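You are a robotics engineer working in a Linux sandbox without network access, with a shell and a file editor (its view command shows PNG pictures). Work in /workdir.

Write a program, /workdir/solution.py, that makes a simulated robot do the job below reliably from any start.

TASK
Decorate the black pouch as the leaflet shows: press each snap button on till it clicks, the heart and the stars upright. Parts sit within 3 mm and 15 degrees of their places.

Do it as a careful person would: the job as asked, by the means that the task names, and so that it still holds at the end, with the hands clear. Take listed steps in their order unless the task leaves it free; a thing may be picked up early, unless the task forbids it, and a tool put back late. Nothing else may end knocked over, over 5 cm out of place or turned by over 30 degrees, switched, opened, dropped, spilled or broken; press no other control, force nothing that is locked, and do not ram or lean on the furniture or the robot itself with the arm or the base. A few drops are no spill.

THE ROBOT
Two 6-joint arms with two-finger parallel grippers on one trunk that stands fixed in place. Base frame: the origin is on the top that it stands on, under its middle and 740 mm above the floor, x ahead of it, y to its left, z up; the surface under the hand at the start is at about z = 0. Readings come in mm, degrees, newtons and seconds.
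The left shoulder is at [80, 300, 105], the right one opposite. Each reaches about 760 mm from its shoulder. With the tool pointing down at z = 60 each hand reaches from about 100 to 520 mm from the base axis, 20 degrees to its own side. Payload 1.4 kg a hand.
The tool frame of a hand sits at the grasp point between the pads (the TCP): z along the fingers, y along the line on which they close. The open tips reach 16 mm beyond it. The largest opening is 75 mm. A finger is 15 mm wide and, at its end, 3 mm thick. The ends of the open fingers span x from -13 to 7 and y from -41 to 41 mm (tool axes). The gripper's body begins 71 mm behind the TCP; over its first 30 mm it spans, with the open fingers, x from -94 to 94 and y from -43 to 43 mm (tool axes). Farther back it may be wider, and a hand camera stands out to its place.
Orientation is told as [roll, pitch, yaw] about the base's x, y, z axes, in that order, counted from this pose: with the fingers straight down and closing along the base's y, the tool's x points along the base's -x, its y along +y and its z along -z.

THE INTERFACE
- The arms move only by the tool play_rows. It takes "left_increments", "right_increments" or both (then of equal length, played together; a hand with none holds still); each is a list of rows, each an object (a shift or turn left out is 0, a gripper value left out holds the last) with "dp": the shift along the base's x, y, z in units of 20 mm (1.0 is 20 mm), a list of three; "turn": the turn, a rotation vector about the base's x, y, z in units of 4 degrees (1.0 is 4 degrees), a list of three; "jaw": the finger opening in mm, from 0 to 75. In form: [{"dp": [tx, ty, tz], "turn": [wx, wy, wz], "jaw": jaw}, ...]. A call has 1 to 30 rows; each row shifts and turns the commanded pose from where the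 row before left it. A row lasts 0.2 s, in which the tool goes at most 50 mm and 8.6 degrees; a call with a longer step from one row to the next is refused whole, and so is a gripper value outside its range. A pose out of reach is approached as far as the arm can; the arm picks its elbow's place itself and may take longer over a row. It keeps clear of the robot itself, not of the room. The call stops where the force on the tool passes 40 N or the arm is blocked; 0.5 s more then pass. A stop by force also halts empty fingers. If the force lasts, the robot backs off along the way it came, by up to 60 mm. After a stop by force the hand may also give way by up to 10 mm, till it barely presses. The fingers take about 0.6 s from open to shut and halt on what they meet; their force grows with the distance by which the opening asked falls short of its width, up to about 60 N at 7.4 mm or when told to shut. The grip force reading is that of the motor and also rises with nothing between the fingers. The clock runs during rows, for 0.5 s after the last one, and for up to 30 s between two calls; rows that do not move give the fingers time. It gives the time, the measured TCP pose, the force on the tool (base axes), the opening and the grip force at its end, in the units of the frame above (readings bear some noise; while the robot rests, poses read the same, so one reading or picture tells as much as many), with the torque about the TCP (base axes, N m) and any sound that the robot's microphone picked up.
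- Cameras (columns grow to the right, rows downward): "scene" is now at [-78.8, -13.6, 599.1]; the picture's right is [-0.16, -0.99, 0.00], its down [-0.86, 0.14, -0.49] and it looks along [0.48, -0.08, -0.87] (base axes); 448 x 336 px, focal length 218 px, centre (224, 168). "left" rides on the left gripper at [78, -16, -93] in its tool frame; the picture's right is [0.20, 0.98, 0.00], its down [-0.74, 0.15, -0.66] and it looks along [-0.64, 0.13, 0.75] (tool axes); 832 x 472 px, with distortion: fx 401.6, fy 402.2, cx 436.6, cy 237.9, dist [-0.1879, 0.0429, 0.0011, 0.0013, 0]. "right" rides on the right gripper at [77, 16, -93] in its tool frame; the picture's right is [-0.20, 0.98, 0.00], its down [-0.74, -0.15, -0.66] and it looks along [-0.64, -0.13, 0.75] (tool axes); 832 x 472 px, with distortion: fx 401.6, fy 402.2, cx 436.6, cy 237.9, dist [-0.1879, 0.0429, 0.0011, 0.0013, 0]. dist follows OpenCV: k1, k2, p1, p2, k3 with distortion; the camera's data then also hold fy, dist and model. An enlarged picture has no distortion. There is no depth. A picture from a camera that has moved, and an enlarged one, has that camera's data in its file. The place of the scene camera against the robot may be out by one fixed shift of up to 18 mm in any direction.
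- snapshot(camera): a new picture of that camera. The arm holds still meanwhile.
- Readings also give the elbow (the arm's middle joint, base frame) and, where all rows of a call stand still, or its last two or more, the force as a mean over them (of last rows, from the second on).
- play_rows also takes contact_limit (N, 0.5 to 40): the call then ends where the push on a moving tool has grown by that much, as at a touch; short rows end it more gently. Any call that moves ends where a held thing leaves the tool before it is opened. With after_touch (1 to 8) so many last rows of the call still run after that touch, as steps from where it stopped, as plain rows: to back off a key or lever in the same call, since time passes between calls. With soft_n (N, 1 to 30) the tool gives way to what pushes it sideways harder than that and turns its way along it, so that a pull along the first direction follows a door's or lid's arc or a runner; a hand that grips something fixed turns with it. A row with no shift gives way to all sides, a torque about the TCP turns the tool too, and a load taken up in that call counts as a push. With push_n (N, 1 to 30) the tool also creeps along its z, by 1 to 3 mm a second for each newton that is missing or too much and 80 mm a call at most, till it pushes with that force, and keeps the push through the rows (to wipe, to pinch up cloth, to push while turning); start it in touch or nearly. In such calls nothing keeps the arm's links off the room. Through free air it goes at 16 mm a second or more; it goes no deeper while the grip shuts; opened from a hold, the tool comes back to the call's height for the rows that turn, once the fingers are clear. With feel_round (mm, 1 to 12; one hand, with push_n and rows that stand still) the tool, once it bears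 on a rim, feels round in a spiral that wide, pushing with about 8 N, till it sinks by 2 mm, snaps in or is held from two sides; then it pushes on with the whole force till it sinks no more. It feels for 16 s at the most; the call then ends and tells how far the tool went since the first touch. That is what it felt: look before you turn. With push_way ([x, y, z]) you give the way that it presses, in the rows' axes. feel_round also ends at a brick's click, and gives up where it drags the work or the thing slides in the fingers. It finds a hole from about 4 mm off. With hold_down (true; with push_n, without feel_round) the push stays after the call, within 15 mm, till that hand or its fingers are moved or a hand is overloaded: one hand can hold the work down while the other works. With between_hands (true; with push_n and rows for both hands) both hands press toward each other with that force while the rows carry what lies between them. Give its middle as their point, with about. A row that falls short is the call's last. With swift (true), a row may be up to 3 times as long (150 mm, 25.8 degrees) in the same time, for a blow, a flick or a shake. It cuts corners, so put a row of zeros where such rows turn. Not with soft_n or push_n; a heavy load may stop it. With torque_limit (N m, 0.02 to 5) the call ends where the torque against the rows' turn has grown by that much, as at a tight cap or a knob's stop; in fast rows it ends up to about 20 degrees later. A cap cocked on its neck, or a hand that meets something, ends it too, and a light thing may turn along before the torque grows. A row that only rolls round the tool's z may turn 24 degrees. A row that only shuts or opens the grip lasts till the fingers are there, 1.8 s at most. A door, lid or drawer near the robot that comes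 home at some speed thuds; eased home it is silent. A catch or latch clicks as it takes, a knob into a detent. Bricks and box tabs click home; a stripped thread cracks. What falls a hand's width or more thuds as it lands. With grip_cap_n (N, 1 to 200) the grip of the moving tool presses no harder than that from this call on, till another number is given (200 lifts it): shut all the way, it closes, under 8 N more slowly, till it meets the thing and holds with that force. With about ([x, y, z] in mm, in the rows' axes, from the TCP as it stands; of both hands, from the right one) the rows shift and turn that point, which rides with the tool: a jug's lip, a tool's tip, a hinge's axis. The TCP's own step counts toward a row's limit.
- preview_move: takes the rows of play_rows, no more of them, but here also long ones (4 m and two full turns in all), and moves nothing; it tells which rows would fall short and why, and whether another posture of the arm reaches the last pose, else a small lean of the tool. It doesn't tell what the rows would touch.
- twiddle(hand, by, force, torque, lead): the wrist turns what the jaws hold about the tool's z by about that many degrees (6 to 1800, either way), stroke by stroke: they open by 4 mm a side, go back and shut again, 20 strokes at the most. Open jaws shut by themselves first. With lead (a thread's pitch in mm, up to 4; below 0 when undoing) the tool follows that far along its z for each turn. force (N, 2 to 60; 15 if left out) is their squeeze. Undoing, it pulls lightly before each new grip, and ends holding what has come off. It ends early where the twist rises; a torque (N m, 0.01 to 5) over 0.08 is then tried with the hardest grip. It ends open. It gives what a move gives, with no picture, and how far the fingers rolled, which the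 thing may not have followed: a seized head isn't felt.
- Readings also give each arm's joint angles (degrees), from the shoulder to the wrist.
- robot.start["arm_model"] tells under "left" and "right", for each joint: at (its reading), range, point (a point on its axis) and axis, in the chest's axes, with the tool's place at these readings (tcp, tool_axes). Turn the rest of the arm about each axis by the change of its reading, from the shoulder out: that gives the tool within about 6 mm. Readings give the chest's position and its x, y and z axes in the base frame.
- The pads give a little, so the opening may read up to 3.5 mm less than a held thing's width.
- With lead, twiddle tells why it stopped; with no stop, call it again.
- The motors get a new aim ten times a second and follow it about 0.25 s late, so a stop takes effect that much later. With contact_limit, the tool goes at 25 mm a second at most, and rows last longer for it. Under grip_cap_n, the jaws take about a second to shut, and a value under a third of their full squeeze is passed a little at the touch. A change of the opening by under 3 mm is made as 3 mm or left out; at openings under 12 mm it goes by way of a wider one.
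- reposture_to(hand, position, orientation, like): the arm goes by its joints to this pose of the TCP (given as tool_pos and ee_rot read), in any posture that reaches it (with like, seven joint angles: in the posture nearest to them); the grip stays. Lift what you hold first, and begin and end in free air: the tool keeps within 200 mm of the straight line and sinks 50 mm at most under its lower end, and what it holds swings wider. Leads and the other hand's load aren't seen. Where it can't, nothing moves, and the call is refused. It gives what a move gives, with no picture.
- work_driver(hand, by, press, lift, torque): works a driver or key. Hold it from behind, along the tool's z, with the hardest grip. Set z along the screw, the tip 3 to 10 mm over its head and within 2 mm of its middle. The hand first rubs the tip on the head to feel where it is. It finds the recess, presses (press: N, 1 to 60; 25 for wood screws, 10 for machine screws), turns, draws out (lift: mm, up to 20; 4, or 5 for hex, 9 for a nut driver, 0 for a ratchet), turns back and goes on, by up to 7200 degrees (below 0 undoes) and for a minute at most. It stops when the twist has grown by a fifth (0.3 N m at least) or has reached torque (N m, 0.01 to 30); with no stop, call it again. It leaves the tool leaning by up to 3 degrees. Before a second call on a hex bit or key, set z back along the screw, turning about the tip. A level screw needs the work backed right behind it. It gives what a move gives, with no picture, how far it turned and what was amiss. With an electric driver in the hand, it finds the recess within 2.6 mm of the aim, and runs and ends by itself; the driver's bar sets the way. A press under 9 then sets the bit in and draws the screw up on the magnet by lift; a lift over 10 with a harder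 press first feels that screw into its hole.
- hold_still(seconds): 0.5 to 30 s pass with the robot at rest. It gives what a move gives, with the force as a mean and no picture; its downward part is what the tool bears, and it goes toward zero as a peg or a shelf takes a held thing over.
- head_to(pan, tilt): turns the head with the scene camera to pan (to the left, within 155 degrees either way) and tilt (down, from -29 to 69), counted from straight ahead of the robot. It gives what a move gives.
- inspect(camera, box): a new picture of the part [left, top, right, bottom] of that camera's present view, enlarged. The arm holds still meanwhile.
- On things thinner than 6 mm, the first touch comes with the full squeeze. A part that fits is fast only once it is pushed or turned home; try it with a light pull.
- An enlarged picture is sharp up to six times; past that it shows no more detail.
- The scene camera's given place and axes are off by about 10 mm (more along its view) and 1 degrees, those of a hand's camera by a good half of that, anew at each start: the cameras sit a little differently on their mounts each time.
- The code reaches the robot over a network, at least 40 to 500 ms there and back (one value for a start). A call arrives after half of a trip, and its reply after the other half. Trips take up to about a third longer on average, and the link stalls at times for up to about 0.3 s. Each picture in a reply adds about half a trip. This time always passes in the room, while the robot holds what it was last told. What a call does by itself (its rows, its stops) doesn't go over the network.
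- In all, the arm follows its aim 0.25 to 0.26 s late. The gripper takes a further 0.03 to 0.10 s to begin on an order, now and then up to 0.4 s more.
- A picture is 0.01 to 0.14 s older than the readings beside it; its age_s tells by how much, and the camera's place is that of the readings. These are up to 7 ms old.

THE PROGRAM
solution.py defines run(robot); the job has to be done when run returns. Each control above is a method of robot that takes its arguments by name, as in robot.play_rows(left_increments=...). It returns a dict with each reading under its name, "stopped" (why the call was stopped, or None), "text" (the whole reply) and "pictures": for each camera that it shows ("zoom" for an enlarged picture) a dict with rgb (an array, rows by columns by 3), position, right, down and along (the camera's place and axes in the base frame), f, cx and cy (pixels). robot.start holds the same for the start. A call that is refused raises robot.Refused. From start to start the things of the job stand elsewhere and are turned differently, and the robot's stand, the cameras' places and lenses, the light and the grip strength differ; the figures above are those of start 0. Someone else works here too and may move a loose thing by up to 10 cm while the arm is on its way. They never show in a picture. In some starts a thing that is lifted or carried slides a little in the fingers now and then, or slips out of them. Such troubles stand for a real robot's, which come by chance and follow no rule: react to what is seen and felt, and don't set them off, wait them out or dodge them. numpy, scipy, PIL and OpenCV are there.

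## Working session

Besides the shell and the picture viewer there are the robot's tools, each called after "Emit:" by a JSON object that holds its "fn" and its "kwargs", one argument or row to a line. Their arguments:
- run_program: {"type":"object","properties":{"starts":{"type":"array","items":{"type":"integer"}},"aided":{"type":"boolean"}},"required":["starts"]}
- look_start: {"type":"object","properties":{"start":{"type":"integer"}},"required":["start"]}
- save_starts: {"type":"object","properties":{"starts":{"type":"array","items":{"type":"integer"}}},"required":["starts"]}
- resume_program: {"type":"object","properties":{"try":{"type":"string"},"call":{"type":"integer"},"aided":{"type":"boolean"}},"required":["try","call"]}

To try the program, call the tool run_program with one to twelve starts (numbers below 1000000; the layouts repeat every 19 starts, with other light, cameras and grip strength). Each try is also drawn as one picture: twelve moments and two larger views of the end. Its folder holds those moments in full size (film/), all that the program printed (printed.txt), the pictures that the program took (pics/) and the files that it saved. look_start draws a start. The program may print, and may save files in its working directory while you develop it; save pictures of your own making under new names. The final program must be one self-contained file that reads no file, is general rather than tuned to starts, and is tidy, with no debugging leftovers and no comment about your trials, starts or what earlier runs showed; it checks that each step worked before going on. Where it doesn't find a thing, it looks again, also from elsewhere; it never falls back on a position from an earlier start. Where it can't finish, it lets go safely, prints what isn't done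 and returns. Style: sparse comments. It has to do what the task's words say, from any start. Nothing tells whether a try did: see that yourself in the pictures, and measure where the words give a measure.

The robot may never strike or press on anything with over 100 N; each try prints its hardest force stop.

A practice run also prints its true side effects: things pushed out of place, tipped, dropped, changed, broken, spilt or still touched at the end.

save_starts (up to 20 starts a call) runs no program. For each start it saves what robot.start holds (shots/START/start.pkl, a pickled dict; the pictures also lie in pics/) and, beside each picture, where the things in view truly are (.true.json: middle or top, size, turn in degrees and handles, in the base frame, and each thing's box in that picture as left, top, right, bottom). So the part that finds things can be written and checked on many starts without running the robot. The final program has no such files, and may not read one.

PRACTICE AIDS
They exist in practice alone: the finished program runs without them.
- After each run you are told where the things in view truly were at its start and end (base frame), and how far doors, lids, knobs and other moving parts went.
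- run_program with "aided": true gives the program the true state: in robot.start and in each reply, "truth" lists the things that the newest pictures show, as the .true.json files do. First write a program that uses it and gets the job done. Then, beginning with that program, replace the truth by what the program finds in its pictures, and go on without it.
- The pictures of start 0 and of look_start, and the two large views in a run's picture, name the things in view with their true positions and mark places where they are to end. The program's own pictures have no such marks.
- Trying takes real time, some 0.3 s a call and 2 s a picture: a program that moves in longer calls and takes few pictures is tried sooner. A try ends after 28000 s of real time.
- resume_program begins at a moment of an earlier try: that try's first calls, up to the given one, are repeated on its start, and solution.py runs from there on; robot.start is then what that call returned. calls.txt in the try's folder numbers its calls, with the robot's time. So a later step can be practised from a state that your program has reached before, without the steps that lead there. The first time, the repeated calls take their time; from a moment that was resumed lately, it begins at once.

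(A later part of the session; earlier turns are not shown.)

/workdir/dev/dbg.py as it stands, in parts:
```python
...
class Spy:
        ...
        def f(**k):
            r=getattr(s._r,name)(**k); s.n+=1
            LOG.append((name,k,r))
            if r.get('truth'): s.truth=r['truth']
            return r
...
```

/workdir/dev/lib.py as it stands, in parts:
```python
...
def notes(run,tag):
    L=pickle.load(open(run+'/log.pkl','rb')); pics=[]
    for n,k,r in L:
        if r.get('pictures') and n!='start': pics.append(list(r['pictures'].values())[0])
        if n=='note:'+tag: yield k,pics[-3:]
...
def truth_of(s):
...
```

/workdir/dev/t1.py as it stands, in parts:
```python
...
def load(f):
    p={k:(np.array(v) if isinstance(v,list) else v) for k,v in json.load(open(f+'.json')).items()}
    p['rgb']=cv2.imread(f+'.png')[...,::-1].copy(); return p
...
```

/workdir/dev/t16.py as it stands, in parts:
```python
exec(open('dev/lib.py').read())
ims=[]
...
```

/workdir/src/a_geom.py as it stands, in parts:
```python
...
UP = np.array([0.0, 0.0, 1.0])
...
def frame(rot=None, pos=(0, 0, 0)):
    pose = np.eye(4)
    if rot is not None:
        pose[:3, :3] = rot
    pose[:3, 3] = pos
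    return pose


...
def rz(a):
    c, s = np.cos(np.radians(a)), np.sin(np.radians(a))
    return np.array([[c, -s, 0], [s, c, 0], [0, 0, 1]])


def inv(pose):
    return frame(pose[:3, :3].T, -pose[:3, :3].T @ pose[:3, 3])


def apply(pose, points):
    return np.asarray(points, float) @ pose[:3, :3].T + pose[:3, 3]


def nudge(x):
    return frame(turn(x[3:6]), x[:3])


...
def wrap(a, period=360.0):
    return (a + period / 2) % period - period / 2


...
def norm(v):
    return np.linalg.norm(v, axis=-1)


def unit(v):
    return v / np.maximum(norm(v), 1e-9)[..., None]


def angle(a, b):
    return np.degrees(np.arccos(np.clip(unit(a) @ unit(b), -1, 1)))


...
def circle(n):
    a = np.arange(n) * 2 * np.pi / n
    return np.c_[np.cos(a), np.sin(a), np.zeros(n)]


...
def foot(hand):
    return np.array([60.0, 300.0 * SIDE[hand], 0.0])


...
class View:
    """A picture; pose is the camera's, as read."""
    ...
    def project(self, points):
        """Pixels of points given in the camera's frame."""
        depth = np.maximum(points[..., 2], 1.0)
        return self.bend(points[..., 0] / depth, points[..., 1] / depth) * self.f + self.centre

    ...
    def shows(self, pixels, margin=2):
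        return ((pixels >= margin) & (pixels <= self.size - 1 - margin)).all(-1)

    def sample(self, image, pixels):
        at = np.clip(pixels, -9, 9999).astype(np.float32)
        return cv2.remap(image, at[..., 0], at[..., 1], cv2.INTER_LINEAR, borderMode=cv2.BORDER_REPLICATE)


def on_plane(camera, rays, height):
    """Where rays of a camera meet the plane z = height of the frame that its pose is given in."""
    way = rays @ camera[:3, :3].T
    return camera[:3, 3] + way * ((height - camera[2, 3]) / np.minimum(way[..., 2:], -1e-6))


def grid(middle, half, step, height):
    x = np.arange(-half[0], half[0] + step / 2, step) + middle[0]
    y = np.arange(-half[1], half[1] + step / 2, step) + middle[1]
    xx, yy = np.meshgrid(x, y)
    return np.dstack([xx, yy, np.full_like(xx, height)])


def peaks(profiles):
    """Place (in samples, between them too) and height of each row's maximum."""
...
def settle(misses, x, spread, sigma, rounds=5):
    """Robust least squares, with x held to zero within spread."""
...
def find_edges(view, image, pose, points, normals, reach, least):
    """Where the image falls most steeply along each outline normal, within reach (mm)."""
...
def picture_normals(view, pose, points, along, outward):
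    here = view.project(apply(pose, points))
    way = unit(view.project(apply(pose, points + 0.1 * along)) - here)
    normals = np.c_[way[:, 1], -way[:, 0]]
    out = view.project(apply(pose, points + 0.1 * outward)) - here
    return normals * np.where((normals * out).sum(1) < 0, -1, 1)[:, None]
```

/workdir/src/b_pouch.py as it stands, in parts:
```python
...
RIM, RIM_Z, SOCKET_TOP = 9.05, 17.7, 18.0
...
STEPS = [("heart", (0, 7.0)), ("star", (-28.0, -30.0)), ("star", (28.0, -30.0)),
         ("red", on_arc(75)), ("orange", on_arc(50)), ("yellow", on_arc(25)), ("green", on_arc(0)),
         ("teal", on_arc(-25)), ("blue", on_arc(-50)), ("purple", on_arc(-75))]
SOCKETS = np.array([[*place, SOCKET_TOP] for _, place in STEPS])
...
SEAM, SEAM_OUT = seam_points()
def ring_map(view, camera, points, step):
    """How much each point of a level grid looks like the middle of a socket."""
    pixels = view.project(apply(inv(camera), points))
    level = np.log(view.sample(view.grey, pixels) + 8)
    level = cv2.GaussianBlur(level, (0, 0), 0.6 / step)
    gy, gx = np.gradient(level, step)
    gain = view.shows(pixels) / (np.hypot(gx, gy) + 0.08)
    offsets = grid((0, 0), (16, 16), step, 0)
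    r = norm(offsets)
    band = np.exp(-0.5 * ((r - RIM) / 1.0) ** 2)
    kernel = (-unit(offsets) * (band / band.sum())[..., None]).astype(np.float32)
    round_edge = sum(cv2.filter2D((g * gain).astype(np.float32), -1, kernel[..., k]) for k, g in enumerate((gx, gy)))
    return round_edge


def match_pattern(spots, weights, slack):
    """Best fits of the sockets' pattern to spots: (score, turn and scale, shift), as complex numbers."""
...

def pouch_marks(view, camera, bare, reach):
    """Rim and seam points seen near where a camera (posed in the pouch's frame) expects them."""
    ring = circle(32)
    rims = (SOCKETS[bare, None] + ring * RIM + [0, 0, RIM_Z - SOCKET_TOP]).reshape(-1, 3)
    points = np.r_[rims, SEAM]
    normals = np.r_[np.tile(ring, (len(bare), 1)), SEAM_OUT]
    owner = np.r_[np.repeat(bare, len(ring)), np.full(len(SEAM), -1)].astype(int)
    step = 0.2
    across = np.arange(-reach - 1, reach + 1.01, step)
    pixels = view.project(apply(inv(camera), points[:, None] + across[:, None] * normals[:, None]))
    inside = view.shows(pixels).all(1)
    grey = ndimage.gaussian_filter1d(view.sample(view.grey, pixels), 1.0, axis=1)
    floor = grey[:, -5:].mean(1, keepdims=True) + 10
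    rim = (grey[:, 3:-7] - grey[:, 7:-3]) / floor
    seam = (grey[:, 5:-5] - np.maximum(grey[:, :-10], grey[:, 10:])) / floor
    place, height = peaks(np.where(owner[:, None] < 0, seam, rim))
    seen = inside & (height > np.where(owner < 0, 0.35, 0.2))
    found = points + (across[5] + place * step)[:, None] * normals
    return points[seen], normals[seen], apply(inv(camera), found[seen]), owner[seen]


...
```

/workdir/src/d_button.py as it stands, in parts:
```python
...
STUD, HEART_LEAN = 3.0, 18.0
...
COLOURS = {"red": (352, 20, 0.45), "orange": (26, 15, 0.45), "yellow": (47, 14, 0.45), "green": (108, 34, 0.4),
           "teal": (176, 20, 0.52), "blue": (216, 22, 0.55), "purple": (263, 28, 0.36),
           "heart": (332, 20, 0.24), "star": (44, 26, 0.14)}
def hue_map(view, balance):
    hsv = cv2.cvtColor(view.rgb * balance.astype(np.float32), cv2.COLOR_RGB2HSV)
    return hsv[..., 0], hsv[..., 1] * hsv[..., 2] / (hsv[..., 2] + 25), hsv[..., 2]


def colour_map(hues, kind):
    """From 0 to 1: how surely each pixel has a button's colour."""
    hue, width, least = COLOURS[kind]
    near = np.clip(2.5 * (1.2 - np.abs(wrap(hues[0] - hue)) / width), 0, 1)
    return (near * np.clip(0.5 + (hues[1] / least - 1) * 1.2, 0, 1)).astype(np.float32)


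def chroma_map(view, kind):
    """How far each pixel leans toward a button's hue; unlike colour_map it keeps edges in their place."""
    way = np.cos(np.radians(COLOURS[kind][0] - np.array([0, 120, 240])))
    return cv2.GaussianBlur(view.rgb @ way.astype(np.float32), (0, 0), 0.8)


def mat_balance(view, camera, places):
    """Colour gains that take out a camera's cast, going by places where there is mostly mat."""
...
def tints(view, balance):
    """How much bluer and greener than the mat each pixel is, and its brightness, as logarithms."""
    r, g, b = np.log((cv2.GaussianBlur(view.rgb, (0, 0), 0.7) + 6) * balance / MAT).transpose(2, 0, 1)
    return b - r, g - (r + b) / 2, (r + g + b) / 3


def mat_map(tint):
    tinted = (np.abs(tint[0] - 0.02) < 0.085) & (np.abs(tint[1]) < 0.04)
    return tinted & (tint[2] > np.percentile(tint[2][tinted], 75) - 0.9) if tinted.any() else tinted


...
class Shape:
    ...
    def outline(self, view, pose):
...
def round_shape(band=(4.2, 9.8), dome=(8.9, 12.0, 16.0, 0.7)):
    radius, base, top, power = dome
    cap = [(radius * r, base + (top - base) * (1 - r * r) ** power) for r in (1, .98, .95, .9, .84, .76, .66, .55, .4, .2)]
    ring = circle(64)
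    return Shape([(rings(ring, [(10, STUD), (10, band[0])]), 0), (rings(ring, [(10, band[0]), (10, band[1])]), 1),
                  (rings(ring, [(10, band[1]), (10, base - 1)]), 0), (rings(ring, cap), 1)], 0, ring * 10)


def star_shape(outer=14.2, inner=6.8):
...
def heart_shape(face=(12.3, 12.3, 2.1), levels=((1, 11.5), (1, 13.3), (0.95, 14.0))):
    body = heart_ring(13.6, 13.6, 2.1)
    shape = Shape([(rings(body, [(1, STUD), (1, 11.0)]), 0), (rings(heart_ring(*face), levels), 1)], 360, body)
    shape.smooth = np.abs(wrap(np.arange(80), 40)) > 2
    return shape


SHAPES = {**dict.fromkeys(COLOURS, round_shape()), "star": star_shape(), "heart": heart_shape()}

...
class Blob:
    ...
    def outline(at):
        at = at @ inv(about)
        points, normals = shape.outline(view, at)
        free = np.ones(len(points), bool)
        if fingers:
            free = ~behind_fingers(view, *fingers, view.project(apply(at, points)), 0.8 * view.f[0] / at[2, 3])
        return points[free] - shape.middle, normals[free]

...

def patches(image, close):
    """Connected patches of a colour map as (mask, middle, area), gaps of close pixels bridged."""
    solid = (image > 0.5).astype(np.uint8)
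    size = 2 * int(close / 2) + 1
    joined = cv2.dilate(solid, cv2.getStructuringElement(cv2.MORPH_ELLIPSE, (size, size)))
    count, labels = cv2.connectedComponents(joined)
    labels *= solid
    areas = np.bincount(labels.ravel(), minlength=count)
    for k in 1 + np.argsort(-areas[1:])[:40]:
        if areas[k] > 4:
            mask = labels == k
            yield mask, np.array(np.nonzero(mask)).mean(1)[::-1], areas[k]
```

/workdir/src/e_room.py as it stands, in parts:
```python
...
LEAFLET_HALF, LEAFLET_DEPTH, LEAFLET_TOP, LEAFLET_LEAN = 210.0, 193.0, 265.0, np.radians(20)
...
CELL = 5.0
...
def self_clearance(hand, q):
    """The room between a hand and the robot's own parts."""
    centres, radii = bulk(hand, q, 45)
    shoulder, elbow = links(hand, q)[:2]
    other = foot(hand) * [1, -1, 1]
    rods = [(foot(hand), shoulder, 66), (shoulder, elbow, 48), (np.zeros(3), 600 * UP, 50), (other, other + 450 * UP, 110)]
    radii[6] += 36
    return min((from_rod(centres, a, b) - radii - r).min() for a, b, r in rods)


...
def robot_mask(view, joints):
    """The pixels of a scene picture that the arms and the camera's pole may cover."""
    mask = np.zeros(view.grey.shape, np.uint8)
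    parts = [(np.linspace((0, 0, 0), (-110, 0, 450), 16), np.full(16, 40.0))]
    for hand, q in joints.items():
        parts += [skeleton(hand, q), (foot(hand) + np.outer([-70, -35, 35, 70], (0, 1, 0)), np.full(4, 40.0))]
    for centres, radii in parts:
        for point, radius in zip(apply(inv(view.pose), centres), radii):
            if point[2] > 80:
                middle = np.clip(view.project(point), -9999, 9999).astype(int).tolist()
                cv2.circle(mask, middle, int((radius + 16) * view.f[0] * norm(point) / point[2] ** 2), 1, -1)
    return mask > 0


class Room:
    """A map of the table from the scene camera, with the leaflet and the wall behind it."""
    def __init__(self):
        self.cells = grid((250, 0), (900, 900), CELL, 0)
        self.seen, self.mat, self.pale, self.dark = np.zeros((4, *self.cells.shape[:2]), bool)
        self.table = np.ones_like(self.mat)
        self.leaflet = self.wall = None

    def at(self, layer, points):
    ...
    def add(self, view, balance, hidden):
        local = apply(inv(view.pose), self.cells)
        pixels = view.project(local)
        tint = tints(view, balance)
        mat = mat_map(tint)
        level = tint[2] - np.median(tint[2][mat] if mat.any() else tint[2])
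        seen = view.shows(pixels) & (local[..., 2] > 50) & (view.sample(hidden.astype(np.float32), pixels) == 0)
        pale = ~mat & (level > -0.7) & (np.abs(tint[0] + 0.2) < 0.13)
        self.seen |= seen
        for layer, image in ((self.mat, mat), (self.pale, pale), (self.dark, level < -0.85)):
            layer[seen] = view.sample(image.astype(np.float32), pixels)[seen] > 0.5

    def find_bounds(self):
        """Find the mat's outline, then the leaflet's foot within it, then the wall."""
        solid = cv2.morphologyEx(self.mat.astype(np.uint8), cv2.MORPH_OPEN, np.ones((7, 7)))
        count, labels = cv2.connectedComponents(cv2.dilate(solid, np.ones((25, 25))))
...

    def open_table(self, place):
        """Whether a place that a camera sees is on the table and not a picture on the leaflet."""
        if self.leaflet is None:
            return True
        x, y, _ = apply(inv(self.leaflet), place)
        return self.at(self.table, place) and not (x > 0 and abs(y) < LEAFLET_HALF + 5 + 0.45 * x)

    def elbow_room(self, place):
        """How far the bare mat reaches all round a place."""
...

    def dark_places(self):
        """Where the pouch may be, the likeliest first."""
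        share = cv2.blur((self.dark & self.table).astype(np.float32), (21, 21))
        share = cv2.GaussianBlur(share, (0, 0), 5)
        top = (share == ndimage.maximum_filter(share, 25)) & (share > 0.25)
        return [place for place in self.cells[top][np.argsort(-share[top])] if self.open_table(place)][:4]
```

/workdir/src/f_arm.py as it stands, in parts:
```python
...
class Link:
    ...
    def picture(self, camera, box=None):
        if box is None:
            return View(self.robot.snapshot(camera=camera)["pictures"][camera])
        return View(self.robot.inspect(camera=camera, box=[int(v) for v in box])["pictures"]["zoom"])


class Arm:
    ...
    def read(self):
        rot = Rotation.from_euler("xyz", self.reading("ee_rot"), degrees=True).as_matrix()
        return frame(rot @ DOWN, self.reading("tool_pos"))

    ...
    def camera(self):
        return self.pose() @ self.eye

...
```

View /workdir/pics/a.png

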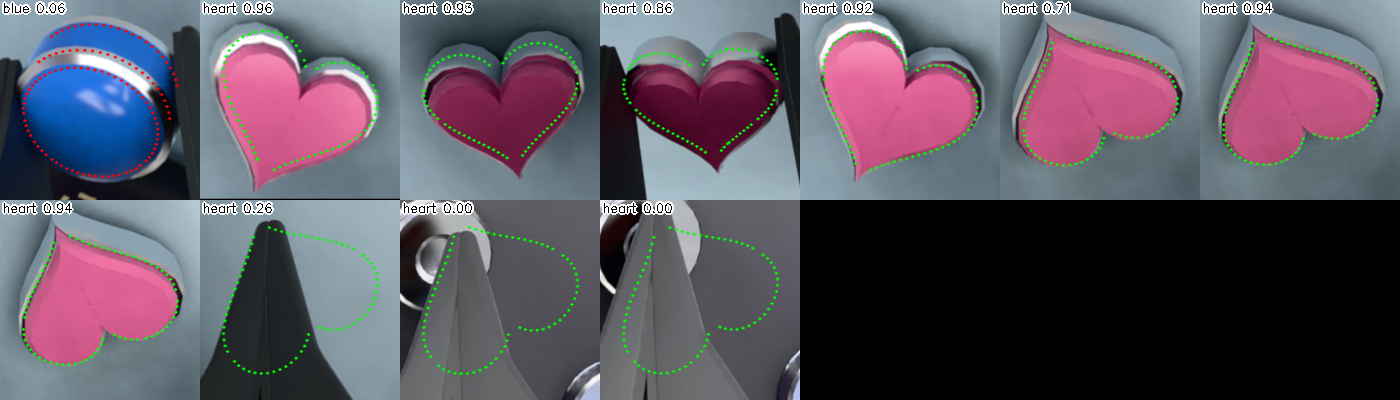

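```bash
cd /workdir && git init -q 2>/dev/null; cp -r src dev/src_old_ctx3 && git mv -k src/b_pouch.py src/e_pouch.py 2>/dev/null; rm -rf .git; [ -f src/b_pouch.py ] && mv src/b_pouch.py src/e_pouch.py; mv src/e_room.py src/f_room.py; mv src/f_arm.py src/g_arm.py
python3 - <<'EOF'
s=open('src/e_pouch.py').read()
a=s.index('def pouch_marks'); 
s=s[:a]+'''def leather_marks(view, camera, bare, reach):
    """Rim and seam points seen near where a camera (posed in the pouch's frame) expects them:
    the points, their pixels, the normals in the picture, and the step that each belongs to."""
    ring = circle(32)
    rims = (SOCKETS[bare, None] + ring * RIM + [0, 0, RIM_Z - SOCKET_TOP]).reshape(-1, 3)
    points = np.r_[rims, SEAM]
    normals = np.r_[np.tile(ring, (len(bare), 1)), SEAM_OUT]
    owner = np.r_[np.repeat(bare, len(ring)), np.full(len(SEAM), -1)].astype(int)
    step = 0.2
    across = np.arange(-reach - 1, reach + 1.01, step)
    pixels = view.project(apply(inv(camera), points[:, None] + across[:, None] * normals[:, None]))
    grey = ndimage.gaussian_filter1d(view.sample(view.grey, pixels), 1.0, axis=1)
    floor = grey[:, -5:].mean(1, keepdims=True) + 10
    rim = (grey[:, 3:-7] - grey[:, 7:-3]) / floor
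    seam = (grey[:, 5:-5] - np.maximum(grey[:, :-10], grey[:, 10:])) / floor
    place, height = peaks(np.where(owner[:, None] < 0, seam, rim))
    seen = view.shows(pixels).all(1) & (height > np.where(owner < 0, 0.35, 0.2))
    found = view.project(apply(inv(camera), points + (across[5] + place * step)[:, None] * normals))
    normals = picture_normals(view, inv(camera), points, np.cross(UP, normals), normals)
    return points[seen], found[seen], normals[seen], owner[seen]


def button_marks(view, camera, step, image, reach):
    """The same for the outline of a round button that sits on its socket."""
    seat = frame(None, SOCKETS[step] - STUD * UP)
    pose = inv(camera) @ seat
    points, normals = ROUND.outline(view, pose)
    points, normals = points[::2], normals[::2]
    if len(points) < 8 or pose[2, 3] < 30:
        return points[:0], normals[:0], normals[:0], np.zeros(0, int)
    found, seen, _ = find_edges(view, image, pose, points, normals, reach, 10.0)
    return apply(seat, points[seen]), found[seen], normals[seen], np.full(seen.sum(), step)


def swayed(camera, x):
    pivot = frame(None, (0, 0, 150.0))
    return camera @ pivot @ nudge(x) @ inv(pivot)


def fit_pouch(view, camera, seated, reaches=(3.0, 2.0, 1.2, 1.0), spread=(6, 6, 6, 2, 2, 2)):
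    """Refine a camera's pose in the pouch's frame. Gives a quality, the pose and the share of each socket that fits."""
    bare = [step for step in range(len(STEPS)) if step not in seated]
    images = {step: chroma_map(view, STEPS[step][0]) for step in seated if SHAPES[STEPS[step][0]] is ROUND}
    x = np.zeros(6)
    for reach in reaches:
        marks = [leather_marks(view, swayed(camera, x), bare, reach)]
        marks += [button_marks(view, swayed(camera, x), step, image, reach) for step, image in images.items()]
        points, found, normals, owner = (np.concatenate(part) for part in zip(*marks))
        if len(points) < 25:
            return 0.0, camera, np.zeros(len(STEPS))
        scale = view.f[0] / apply(inv(camera), points)[:, 2]

        def misses(x):
            return ((view.project(apply(inv(swayed(camera, x)), points)) - found) * normals).sum(1) / scale

        x = settle(misses, x, spread, 0.25 * reach, 4)
    good = owner[np.abs(misses(x)) < 0.38]
    shares = np.bincount(good[good >= 0], minlength=len(STEPS)) / np.where(np.isin(range(len(STEPS)), seated), 56, 32)
    return np.maximum(shares - 0.25, 0).sum() + (good < 0).sum() / 40, swayed(camera, x), shares


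def search_pouch(view, camera, balance, middle, half, seated):
    """Look for the pouch in a part of the table; gives what fit_pouch gives."""
    points = grid(middle, (half, half), 1.0, SOCKET_TOP)
    rings = ring_map(view, camera, points, 1.0)
    top = (rings == ndimage.maximum_filter(rings, 15)) & (rings > 0.12)
    order = np.argsort(-rings[top])[:26]
    spots, weights = points[top][order], rings[top][order]
    hues = hue_map(view, balance)
    for kind in {STEPS[step][0] for step in seated}:
        for place, size, _ in colour_spots(view, camera, colour_map(hues, kind), SOCKET_TOP + 8):
            if 80 < size < 700 and norm(place[:2] - middle) < 1.4 * half:
                spots, weights = np.r_[spots, [place]], np.r_[weights, 0.4]
    best = 0.0, camera, np.zeros(len(STEPS))
    if len(spots) < 2:
        return best
    rays = apply(inv(camera), spots)
    for _, scale, shift in match_pattern(spots, weights, 0.12):
        guess = inv(frame(rz(np.degrees(np.angle(scale))), (shift.real, shift.imag, 0))) @ camera
        guess[:3, 3] = (guess[:3, 3] - UP * SOCKET_TOP) / abs(scale) + UP * SOCKET_TOP
        x = np.zeros(6)
        for reach in (7, 7, 5):
            apart = norm((on_plane(swayed(guess, x), rays, spots[:, 2:]) - SOCKETS[:, None])[..., :2])
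            near = apart.min(1) < reach
            which = apart.argmin(1)[near]
            x = settle(lambda x: (on_plane(swayed(guess, x), rays[which], spots[which, 2:]) - SOCKETS[near])[:, :2].ravel(),
                       x, (15, 15, 15, 4, 4, 4), 1.0, 3)
        fit = fit_pouch(view, swayed(guess, x), seated, (3.0, 3.0, 2.0, 1.2, 1.0), (12, 12, 12, 4, 4, 4))
        best = max(best, fit, key=lambda fit: fit[0])
    return best
'''
s=s.replace('''    round_edge = sum(cv2.filter2D((g * gain).astype(np.float32), -1, kernel[..., k]) for k, g in enumerate((gx, gy)))
    return round_edge
''','''    return sum(cv2.filter2D((g * gain).astype(np.float32), -1, kernel[..., k]) for k, g in enumerate((gx, gy)))
''')
open('src/e_pouch.py','w').write(s)

s=open('src/d_button.py').read()
s=s.replace('''SHAPES = {**dict.fromkeys(COLOURS, round_shape()), "star": star_shape(), "heart": heart_shape()}''','''ROUND = round_shape()
SHAPES = {**dict.fromkeys(COLOURS, ROUND), "star": star_shape(), "heart": heart_shape()}''')
s=s.replace('''def colour_map(hues, kind):
    """From 0 to 1: how surely each pixel has a button's colour."""
    hue, width, least = COLOURS[kind]
    near = np.clip(2.5 * (1.2 - np.abs(wrap(hues[0] - hue)) / width), 0, 1)
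    return (near * np.clip(0.5 + (hues[1] / least - 1) * 1.2, 0, 1)).astype(np.float32)
''','''def colour_map(hues, kind, strict=False):
    """The pixels that have a button's colour; strict leaves out the pale ones, such as wood."""
    hue, width, least = COLOURS[kind]
    return (np.abs(wrap(hues[0] - hue)) < width) & (hues[1] > max(least, 0.42 * strict))
''')
a=s.index('def patches')
s=s[:a]+'''def patches(image, close):
    """The labels of a colour map's patches, gaps of close pixels bridged, and the largest ones' labels."""
    solid = image.astype(np.uint8)
    size = 2 * int(close / 2) + 1
    joined = cv2.dilate(solid, cv2.getStructuringElement(cv2.MORPH_ELLIPSE, (size, size)))
    count, labels = cv2.connectedComponents(joined)
    labels *= solid
    areas = np.bincount(labels.ravel(), minlength=count)
    return labels, [k for k in 1 + np.argsort(-areas[1:])[:60] if areas[k] > 5]


def colour_spots(view, camera, image, height):
    """Place, area and breadth (mm, across the line of sight) of each patch, were it at that height."""
    labels, largest = patches(image, 1.5 * view.f[0] / camera[2, 3] + 1)
    boxes = ndimage.find_objects(labels)
    for k in largest:
        rows, columns = boxes[k - 1]
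        pixels = np.argwhere(labels[rows, columns] == k)[:, ::-1] + [columns.start, rows.start]
        rays = view.rays(pixels.mean(0) + [(0, 0), (1, 0), (0, 1)])
        place = on_plane(camera, rays[0], height)
        if norm(place - camera[:3, 3]) < 1300:
            axes = (unit(rays[1:]) - unit(rays[0])) * norm(place - camera[:3, 3])
            yield place, len(pixels) * norm(np.cross(*axes)), 2 * norm((pixels - pixels.mean(0)) @ axes).max()


def spot_buttons(view, camera, balance, kinds):
    """What may be loose buttons, as (likeness, kind, place)."""
    hues = hue_map(view, balance)
    mat = mat_map(tints(view, balance)).astype(np.float32)
    for kind in kinds:
        for strict in (False, True)[:1 + (kind == "star")]:
            for place, size, breadth in colour_spots(view, camera, colour_map(hues, kind, strict), 10):
                if 40 < size < 750 and breadth < 46:
                    around = view.project(apply(inv(camera), place * [1, 1, 0] + circle(24) * 30))
                    likeness = np.exp(-0.5 * (np.log(size / 300) / 0.7) ** 2) * (0.15 + 0.85 * view.sample(mat, around[None]).mean())
                    yield likeness, kind, place
'''
open('src/d_button.py','w').write(s)

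s=open('src/f_room.py').read()
s=s.replace('''    other = foot(hand) * [1, -1, 1]
    rods = [(foot(hand), shoulder, 66), (shoulder, elbow, 48), (np.zeros(3), 600 * UP, 50), (other, other + 450 * UP, 110)]
''','''    rods = [(foot(hand), shoulder, 66), (shoulder, elbow, 48), (np.zeros(3), 600 * UP, 50)]
''')
s=s.replace("np.linspace((0, 0, 0), (-110, 0, 450), 16), np.full(16, 40.0)","np.linspace((0, 0, 0), (-95, 0, 380), 16), np.r_[42, np.full(15, 16.0)]")
s=s.replace('''        self.table = np.ones_like(self.mat)
''','''        self.table = np.ones_like(self.mat)
        self.open = self.wide_open = np.zeros(self.mat.shape)
''')
s=s.replace('''            layer[seen] = view.sample(image.astype(np.float32), pixels)[seen] > 0.5
''','''            layer[seen] = view.sample(image.astype(np.float32), pixels)[seen] > 0.5
        large = ndimage.binary_opening(self.seen & ~self.mat, np.ones((9, 9)))
        self.open = ndimage.distance_transform_edt(self.mat) * CELL
        self.wide_open = ndimage.distance_transform_edt(~large) * CELL
''')
a=s.index('    def open_table'); b=s.index('    def dark_places')
s=s[:a]+'''    def open_table(self, place):
        """Whether a place that a camera sees is on the table and not a picture on the leaflet."""
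        if self.leaflet is None:
            return True
        x, y, _ = apply(inv(self.leaflet), place)
        return place @ self.wall[0] < self.wall[1] and not (x > 0 and abs(y) < LEAFLET_HALF + 5 + 0.45 * x)

'''+s[b:]
open('src/f_room.py','w').write(s)
EOF
ls src; cat > dev/t18.py <<'EOF'
exec(open('dev/lib.py').read())
for run in sys.argv[1:]:
    L=pickle.load(open(run+'/log.pkl','rb')); v=View(L[0][2]['pictures']['scene']); bal=mat_balance(v,v.pose,grid((110,0),(60,200),8,0).reshape(-1,3)); room=Room(); leads=[]
    T=[t for t in truth_of(int(run.split('start')[1])) if 'snap' in t['name'] and 'spare' not in t['name']]
    for k,p in notes(run,'scene'):
        v=View(p[-1]); room.add(v,bal,robot_mask(v,k['J']))
        if k['zoom']>1: t=time.time(); leads+=list(spot_buttons(v,v.pose,bal,COLOURS)); t=time.time()-t
    room.find_bounds(); print(run,len(T),round(t,2))
    for kind in COLOURS:
        o=[]
        for l,k,p in sorted([l for l in leads if l[1]==kind and room.open_table(l[2])],key=lambda l:-l[0])[:6]:
            t=min(T,key=lambda t:norm(t['centre'][:2]-p[:2])); d=p[:2]-t['centre'][:2]
            o.append('%.2f %s'%(l,t['name'][0]+str(T.index(t))+str(d.round().astype(int)) if norm(d)<40 else 'X'+str(p[:2].round().astype(int))))
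        print('  ',kind,' | '.join(o))
EOF
python3 dev/t18.py runs/017_start{0,7,11}
```

```text
a_geom.py
c_finger.py
d_button.py
e_pouch.py
f_room.py
g_arm.py
runs/017_start0 10 0.03
   red 0.80 r2[ 8 -7] | 0.40 h7[  4 -14] | 0.30 h7[  7 -10]
   orange 0.72 r5[  7 -19] | 0.69 r5[  9 -15] | 0.04 X[410 465]
   yellow 0.92 r4[ 6 -6] | 0.26 s1[ 8 -9] | 0.20 s8[  7 -19] | 0.07 X[  -44 -1001] | 0.04 X[410 465]
   green 0.89 r9[  6 -11]
   teal 0.88 r0[ 5 -8]
   blue 0.02 X[563 983]
   purple 0.93 r3[4 0] | 0.90 r3[10 -6] | 0.02 X[ 138 -942]
   heart 0.99 h7[  6 -10] | 0.98 h7[  3 -13] | 0.84 r2[ 7 -6]
   star 1.00 r4[ 6 -7] | 0.99 s1[ 7 -9] | 0.99 s8[  6 -18] | 0.94 r5[  7 -19] | 0.92 r4[ 6 -6] | 0.91 r5[  9 -16]
runs/017_start7 10 0.03
   red 0.24 h6[-13 -28] | 0.09 X[   81 -1174] | 0.03 X[ 450 -675]
   orange 0.75 r4[  0 -20] | 0.07 r4[ -5 -20] | 0.03 X[210 741]
   yellow 0.72 r3[ -4 -21] | 0.63 s7[ -9 -17] | 0.18 s1[ -4 -17] | 0.17 s1[ -3 -21] | 0.13 X[ 585 -893] | 0.03 X[210 741]
   green 0.81 r8[ -8 -13] | 0.74 r8[ -9 -25] | 0.14 X[ 588 -768] | 0.13 X[ 645 -859] | 0.10 X[  158 -1169]
   teal 0.64 r0[  1 -16] | 0.54 r0[  1 -21]
   blue 0.72 r5[ -8 -24]
   purple 
   heart 0.98 h6[-12 -27] | 0.15 X[ 449 -675] | 0.05 X[ 490 -747]
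   star 1.00 s7[ -9 -17] | 0.96 r3[ -6 -22] | 0.94 r4[  0 -20] | 0.78 r4[  0 -20] | 0.75 r3[ -4 -22] | 0.71 s7[ -8 -17]
runs/017_start11 9 0.03
   red 0.09 X[  139 -1176] | 0.06 X[ 179 -913] | 0.01 X[ 177 -997]
   orange 0.80 r3[11 14] | 0.12 s6[17 17] | 0.04 X[-60 760] | 0.03 X[ 269 -781]
   yellow 0.71 r2[ 9 15] | 0.69 r2[9 8] | 0.48 s6[15 16] | 0.09 X[ -26 -857] | 0.04 X[ 269 -781] | 0.04 X[-60 760]
   green 0.90 r7[11  9] | 0.11 X[ 699 -820] | 0.11 X[ 636 -730]
   teal 0.35 r8[13 13] | 0.33 r8[11 20]
   blue 0.82 r4[13 12] | 0.01 X[ 259 -724]
   purple 
   heart 0.99 h5[10  8] | 0.15 X[  177 -1000]
   star 1.00 r2[ 7 14] | 1.00 r2[8 7] | 0.98 s6[15 16] | 0.93 r3[11 14] | 0.83 r3[11 14] | 0.76 r2[9 8]
```

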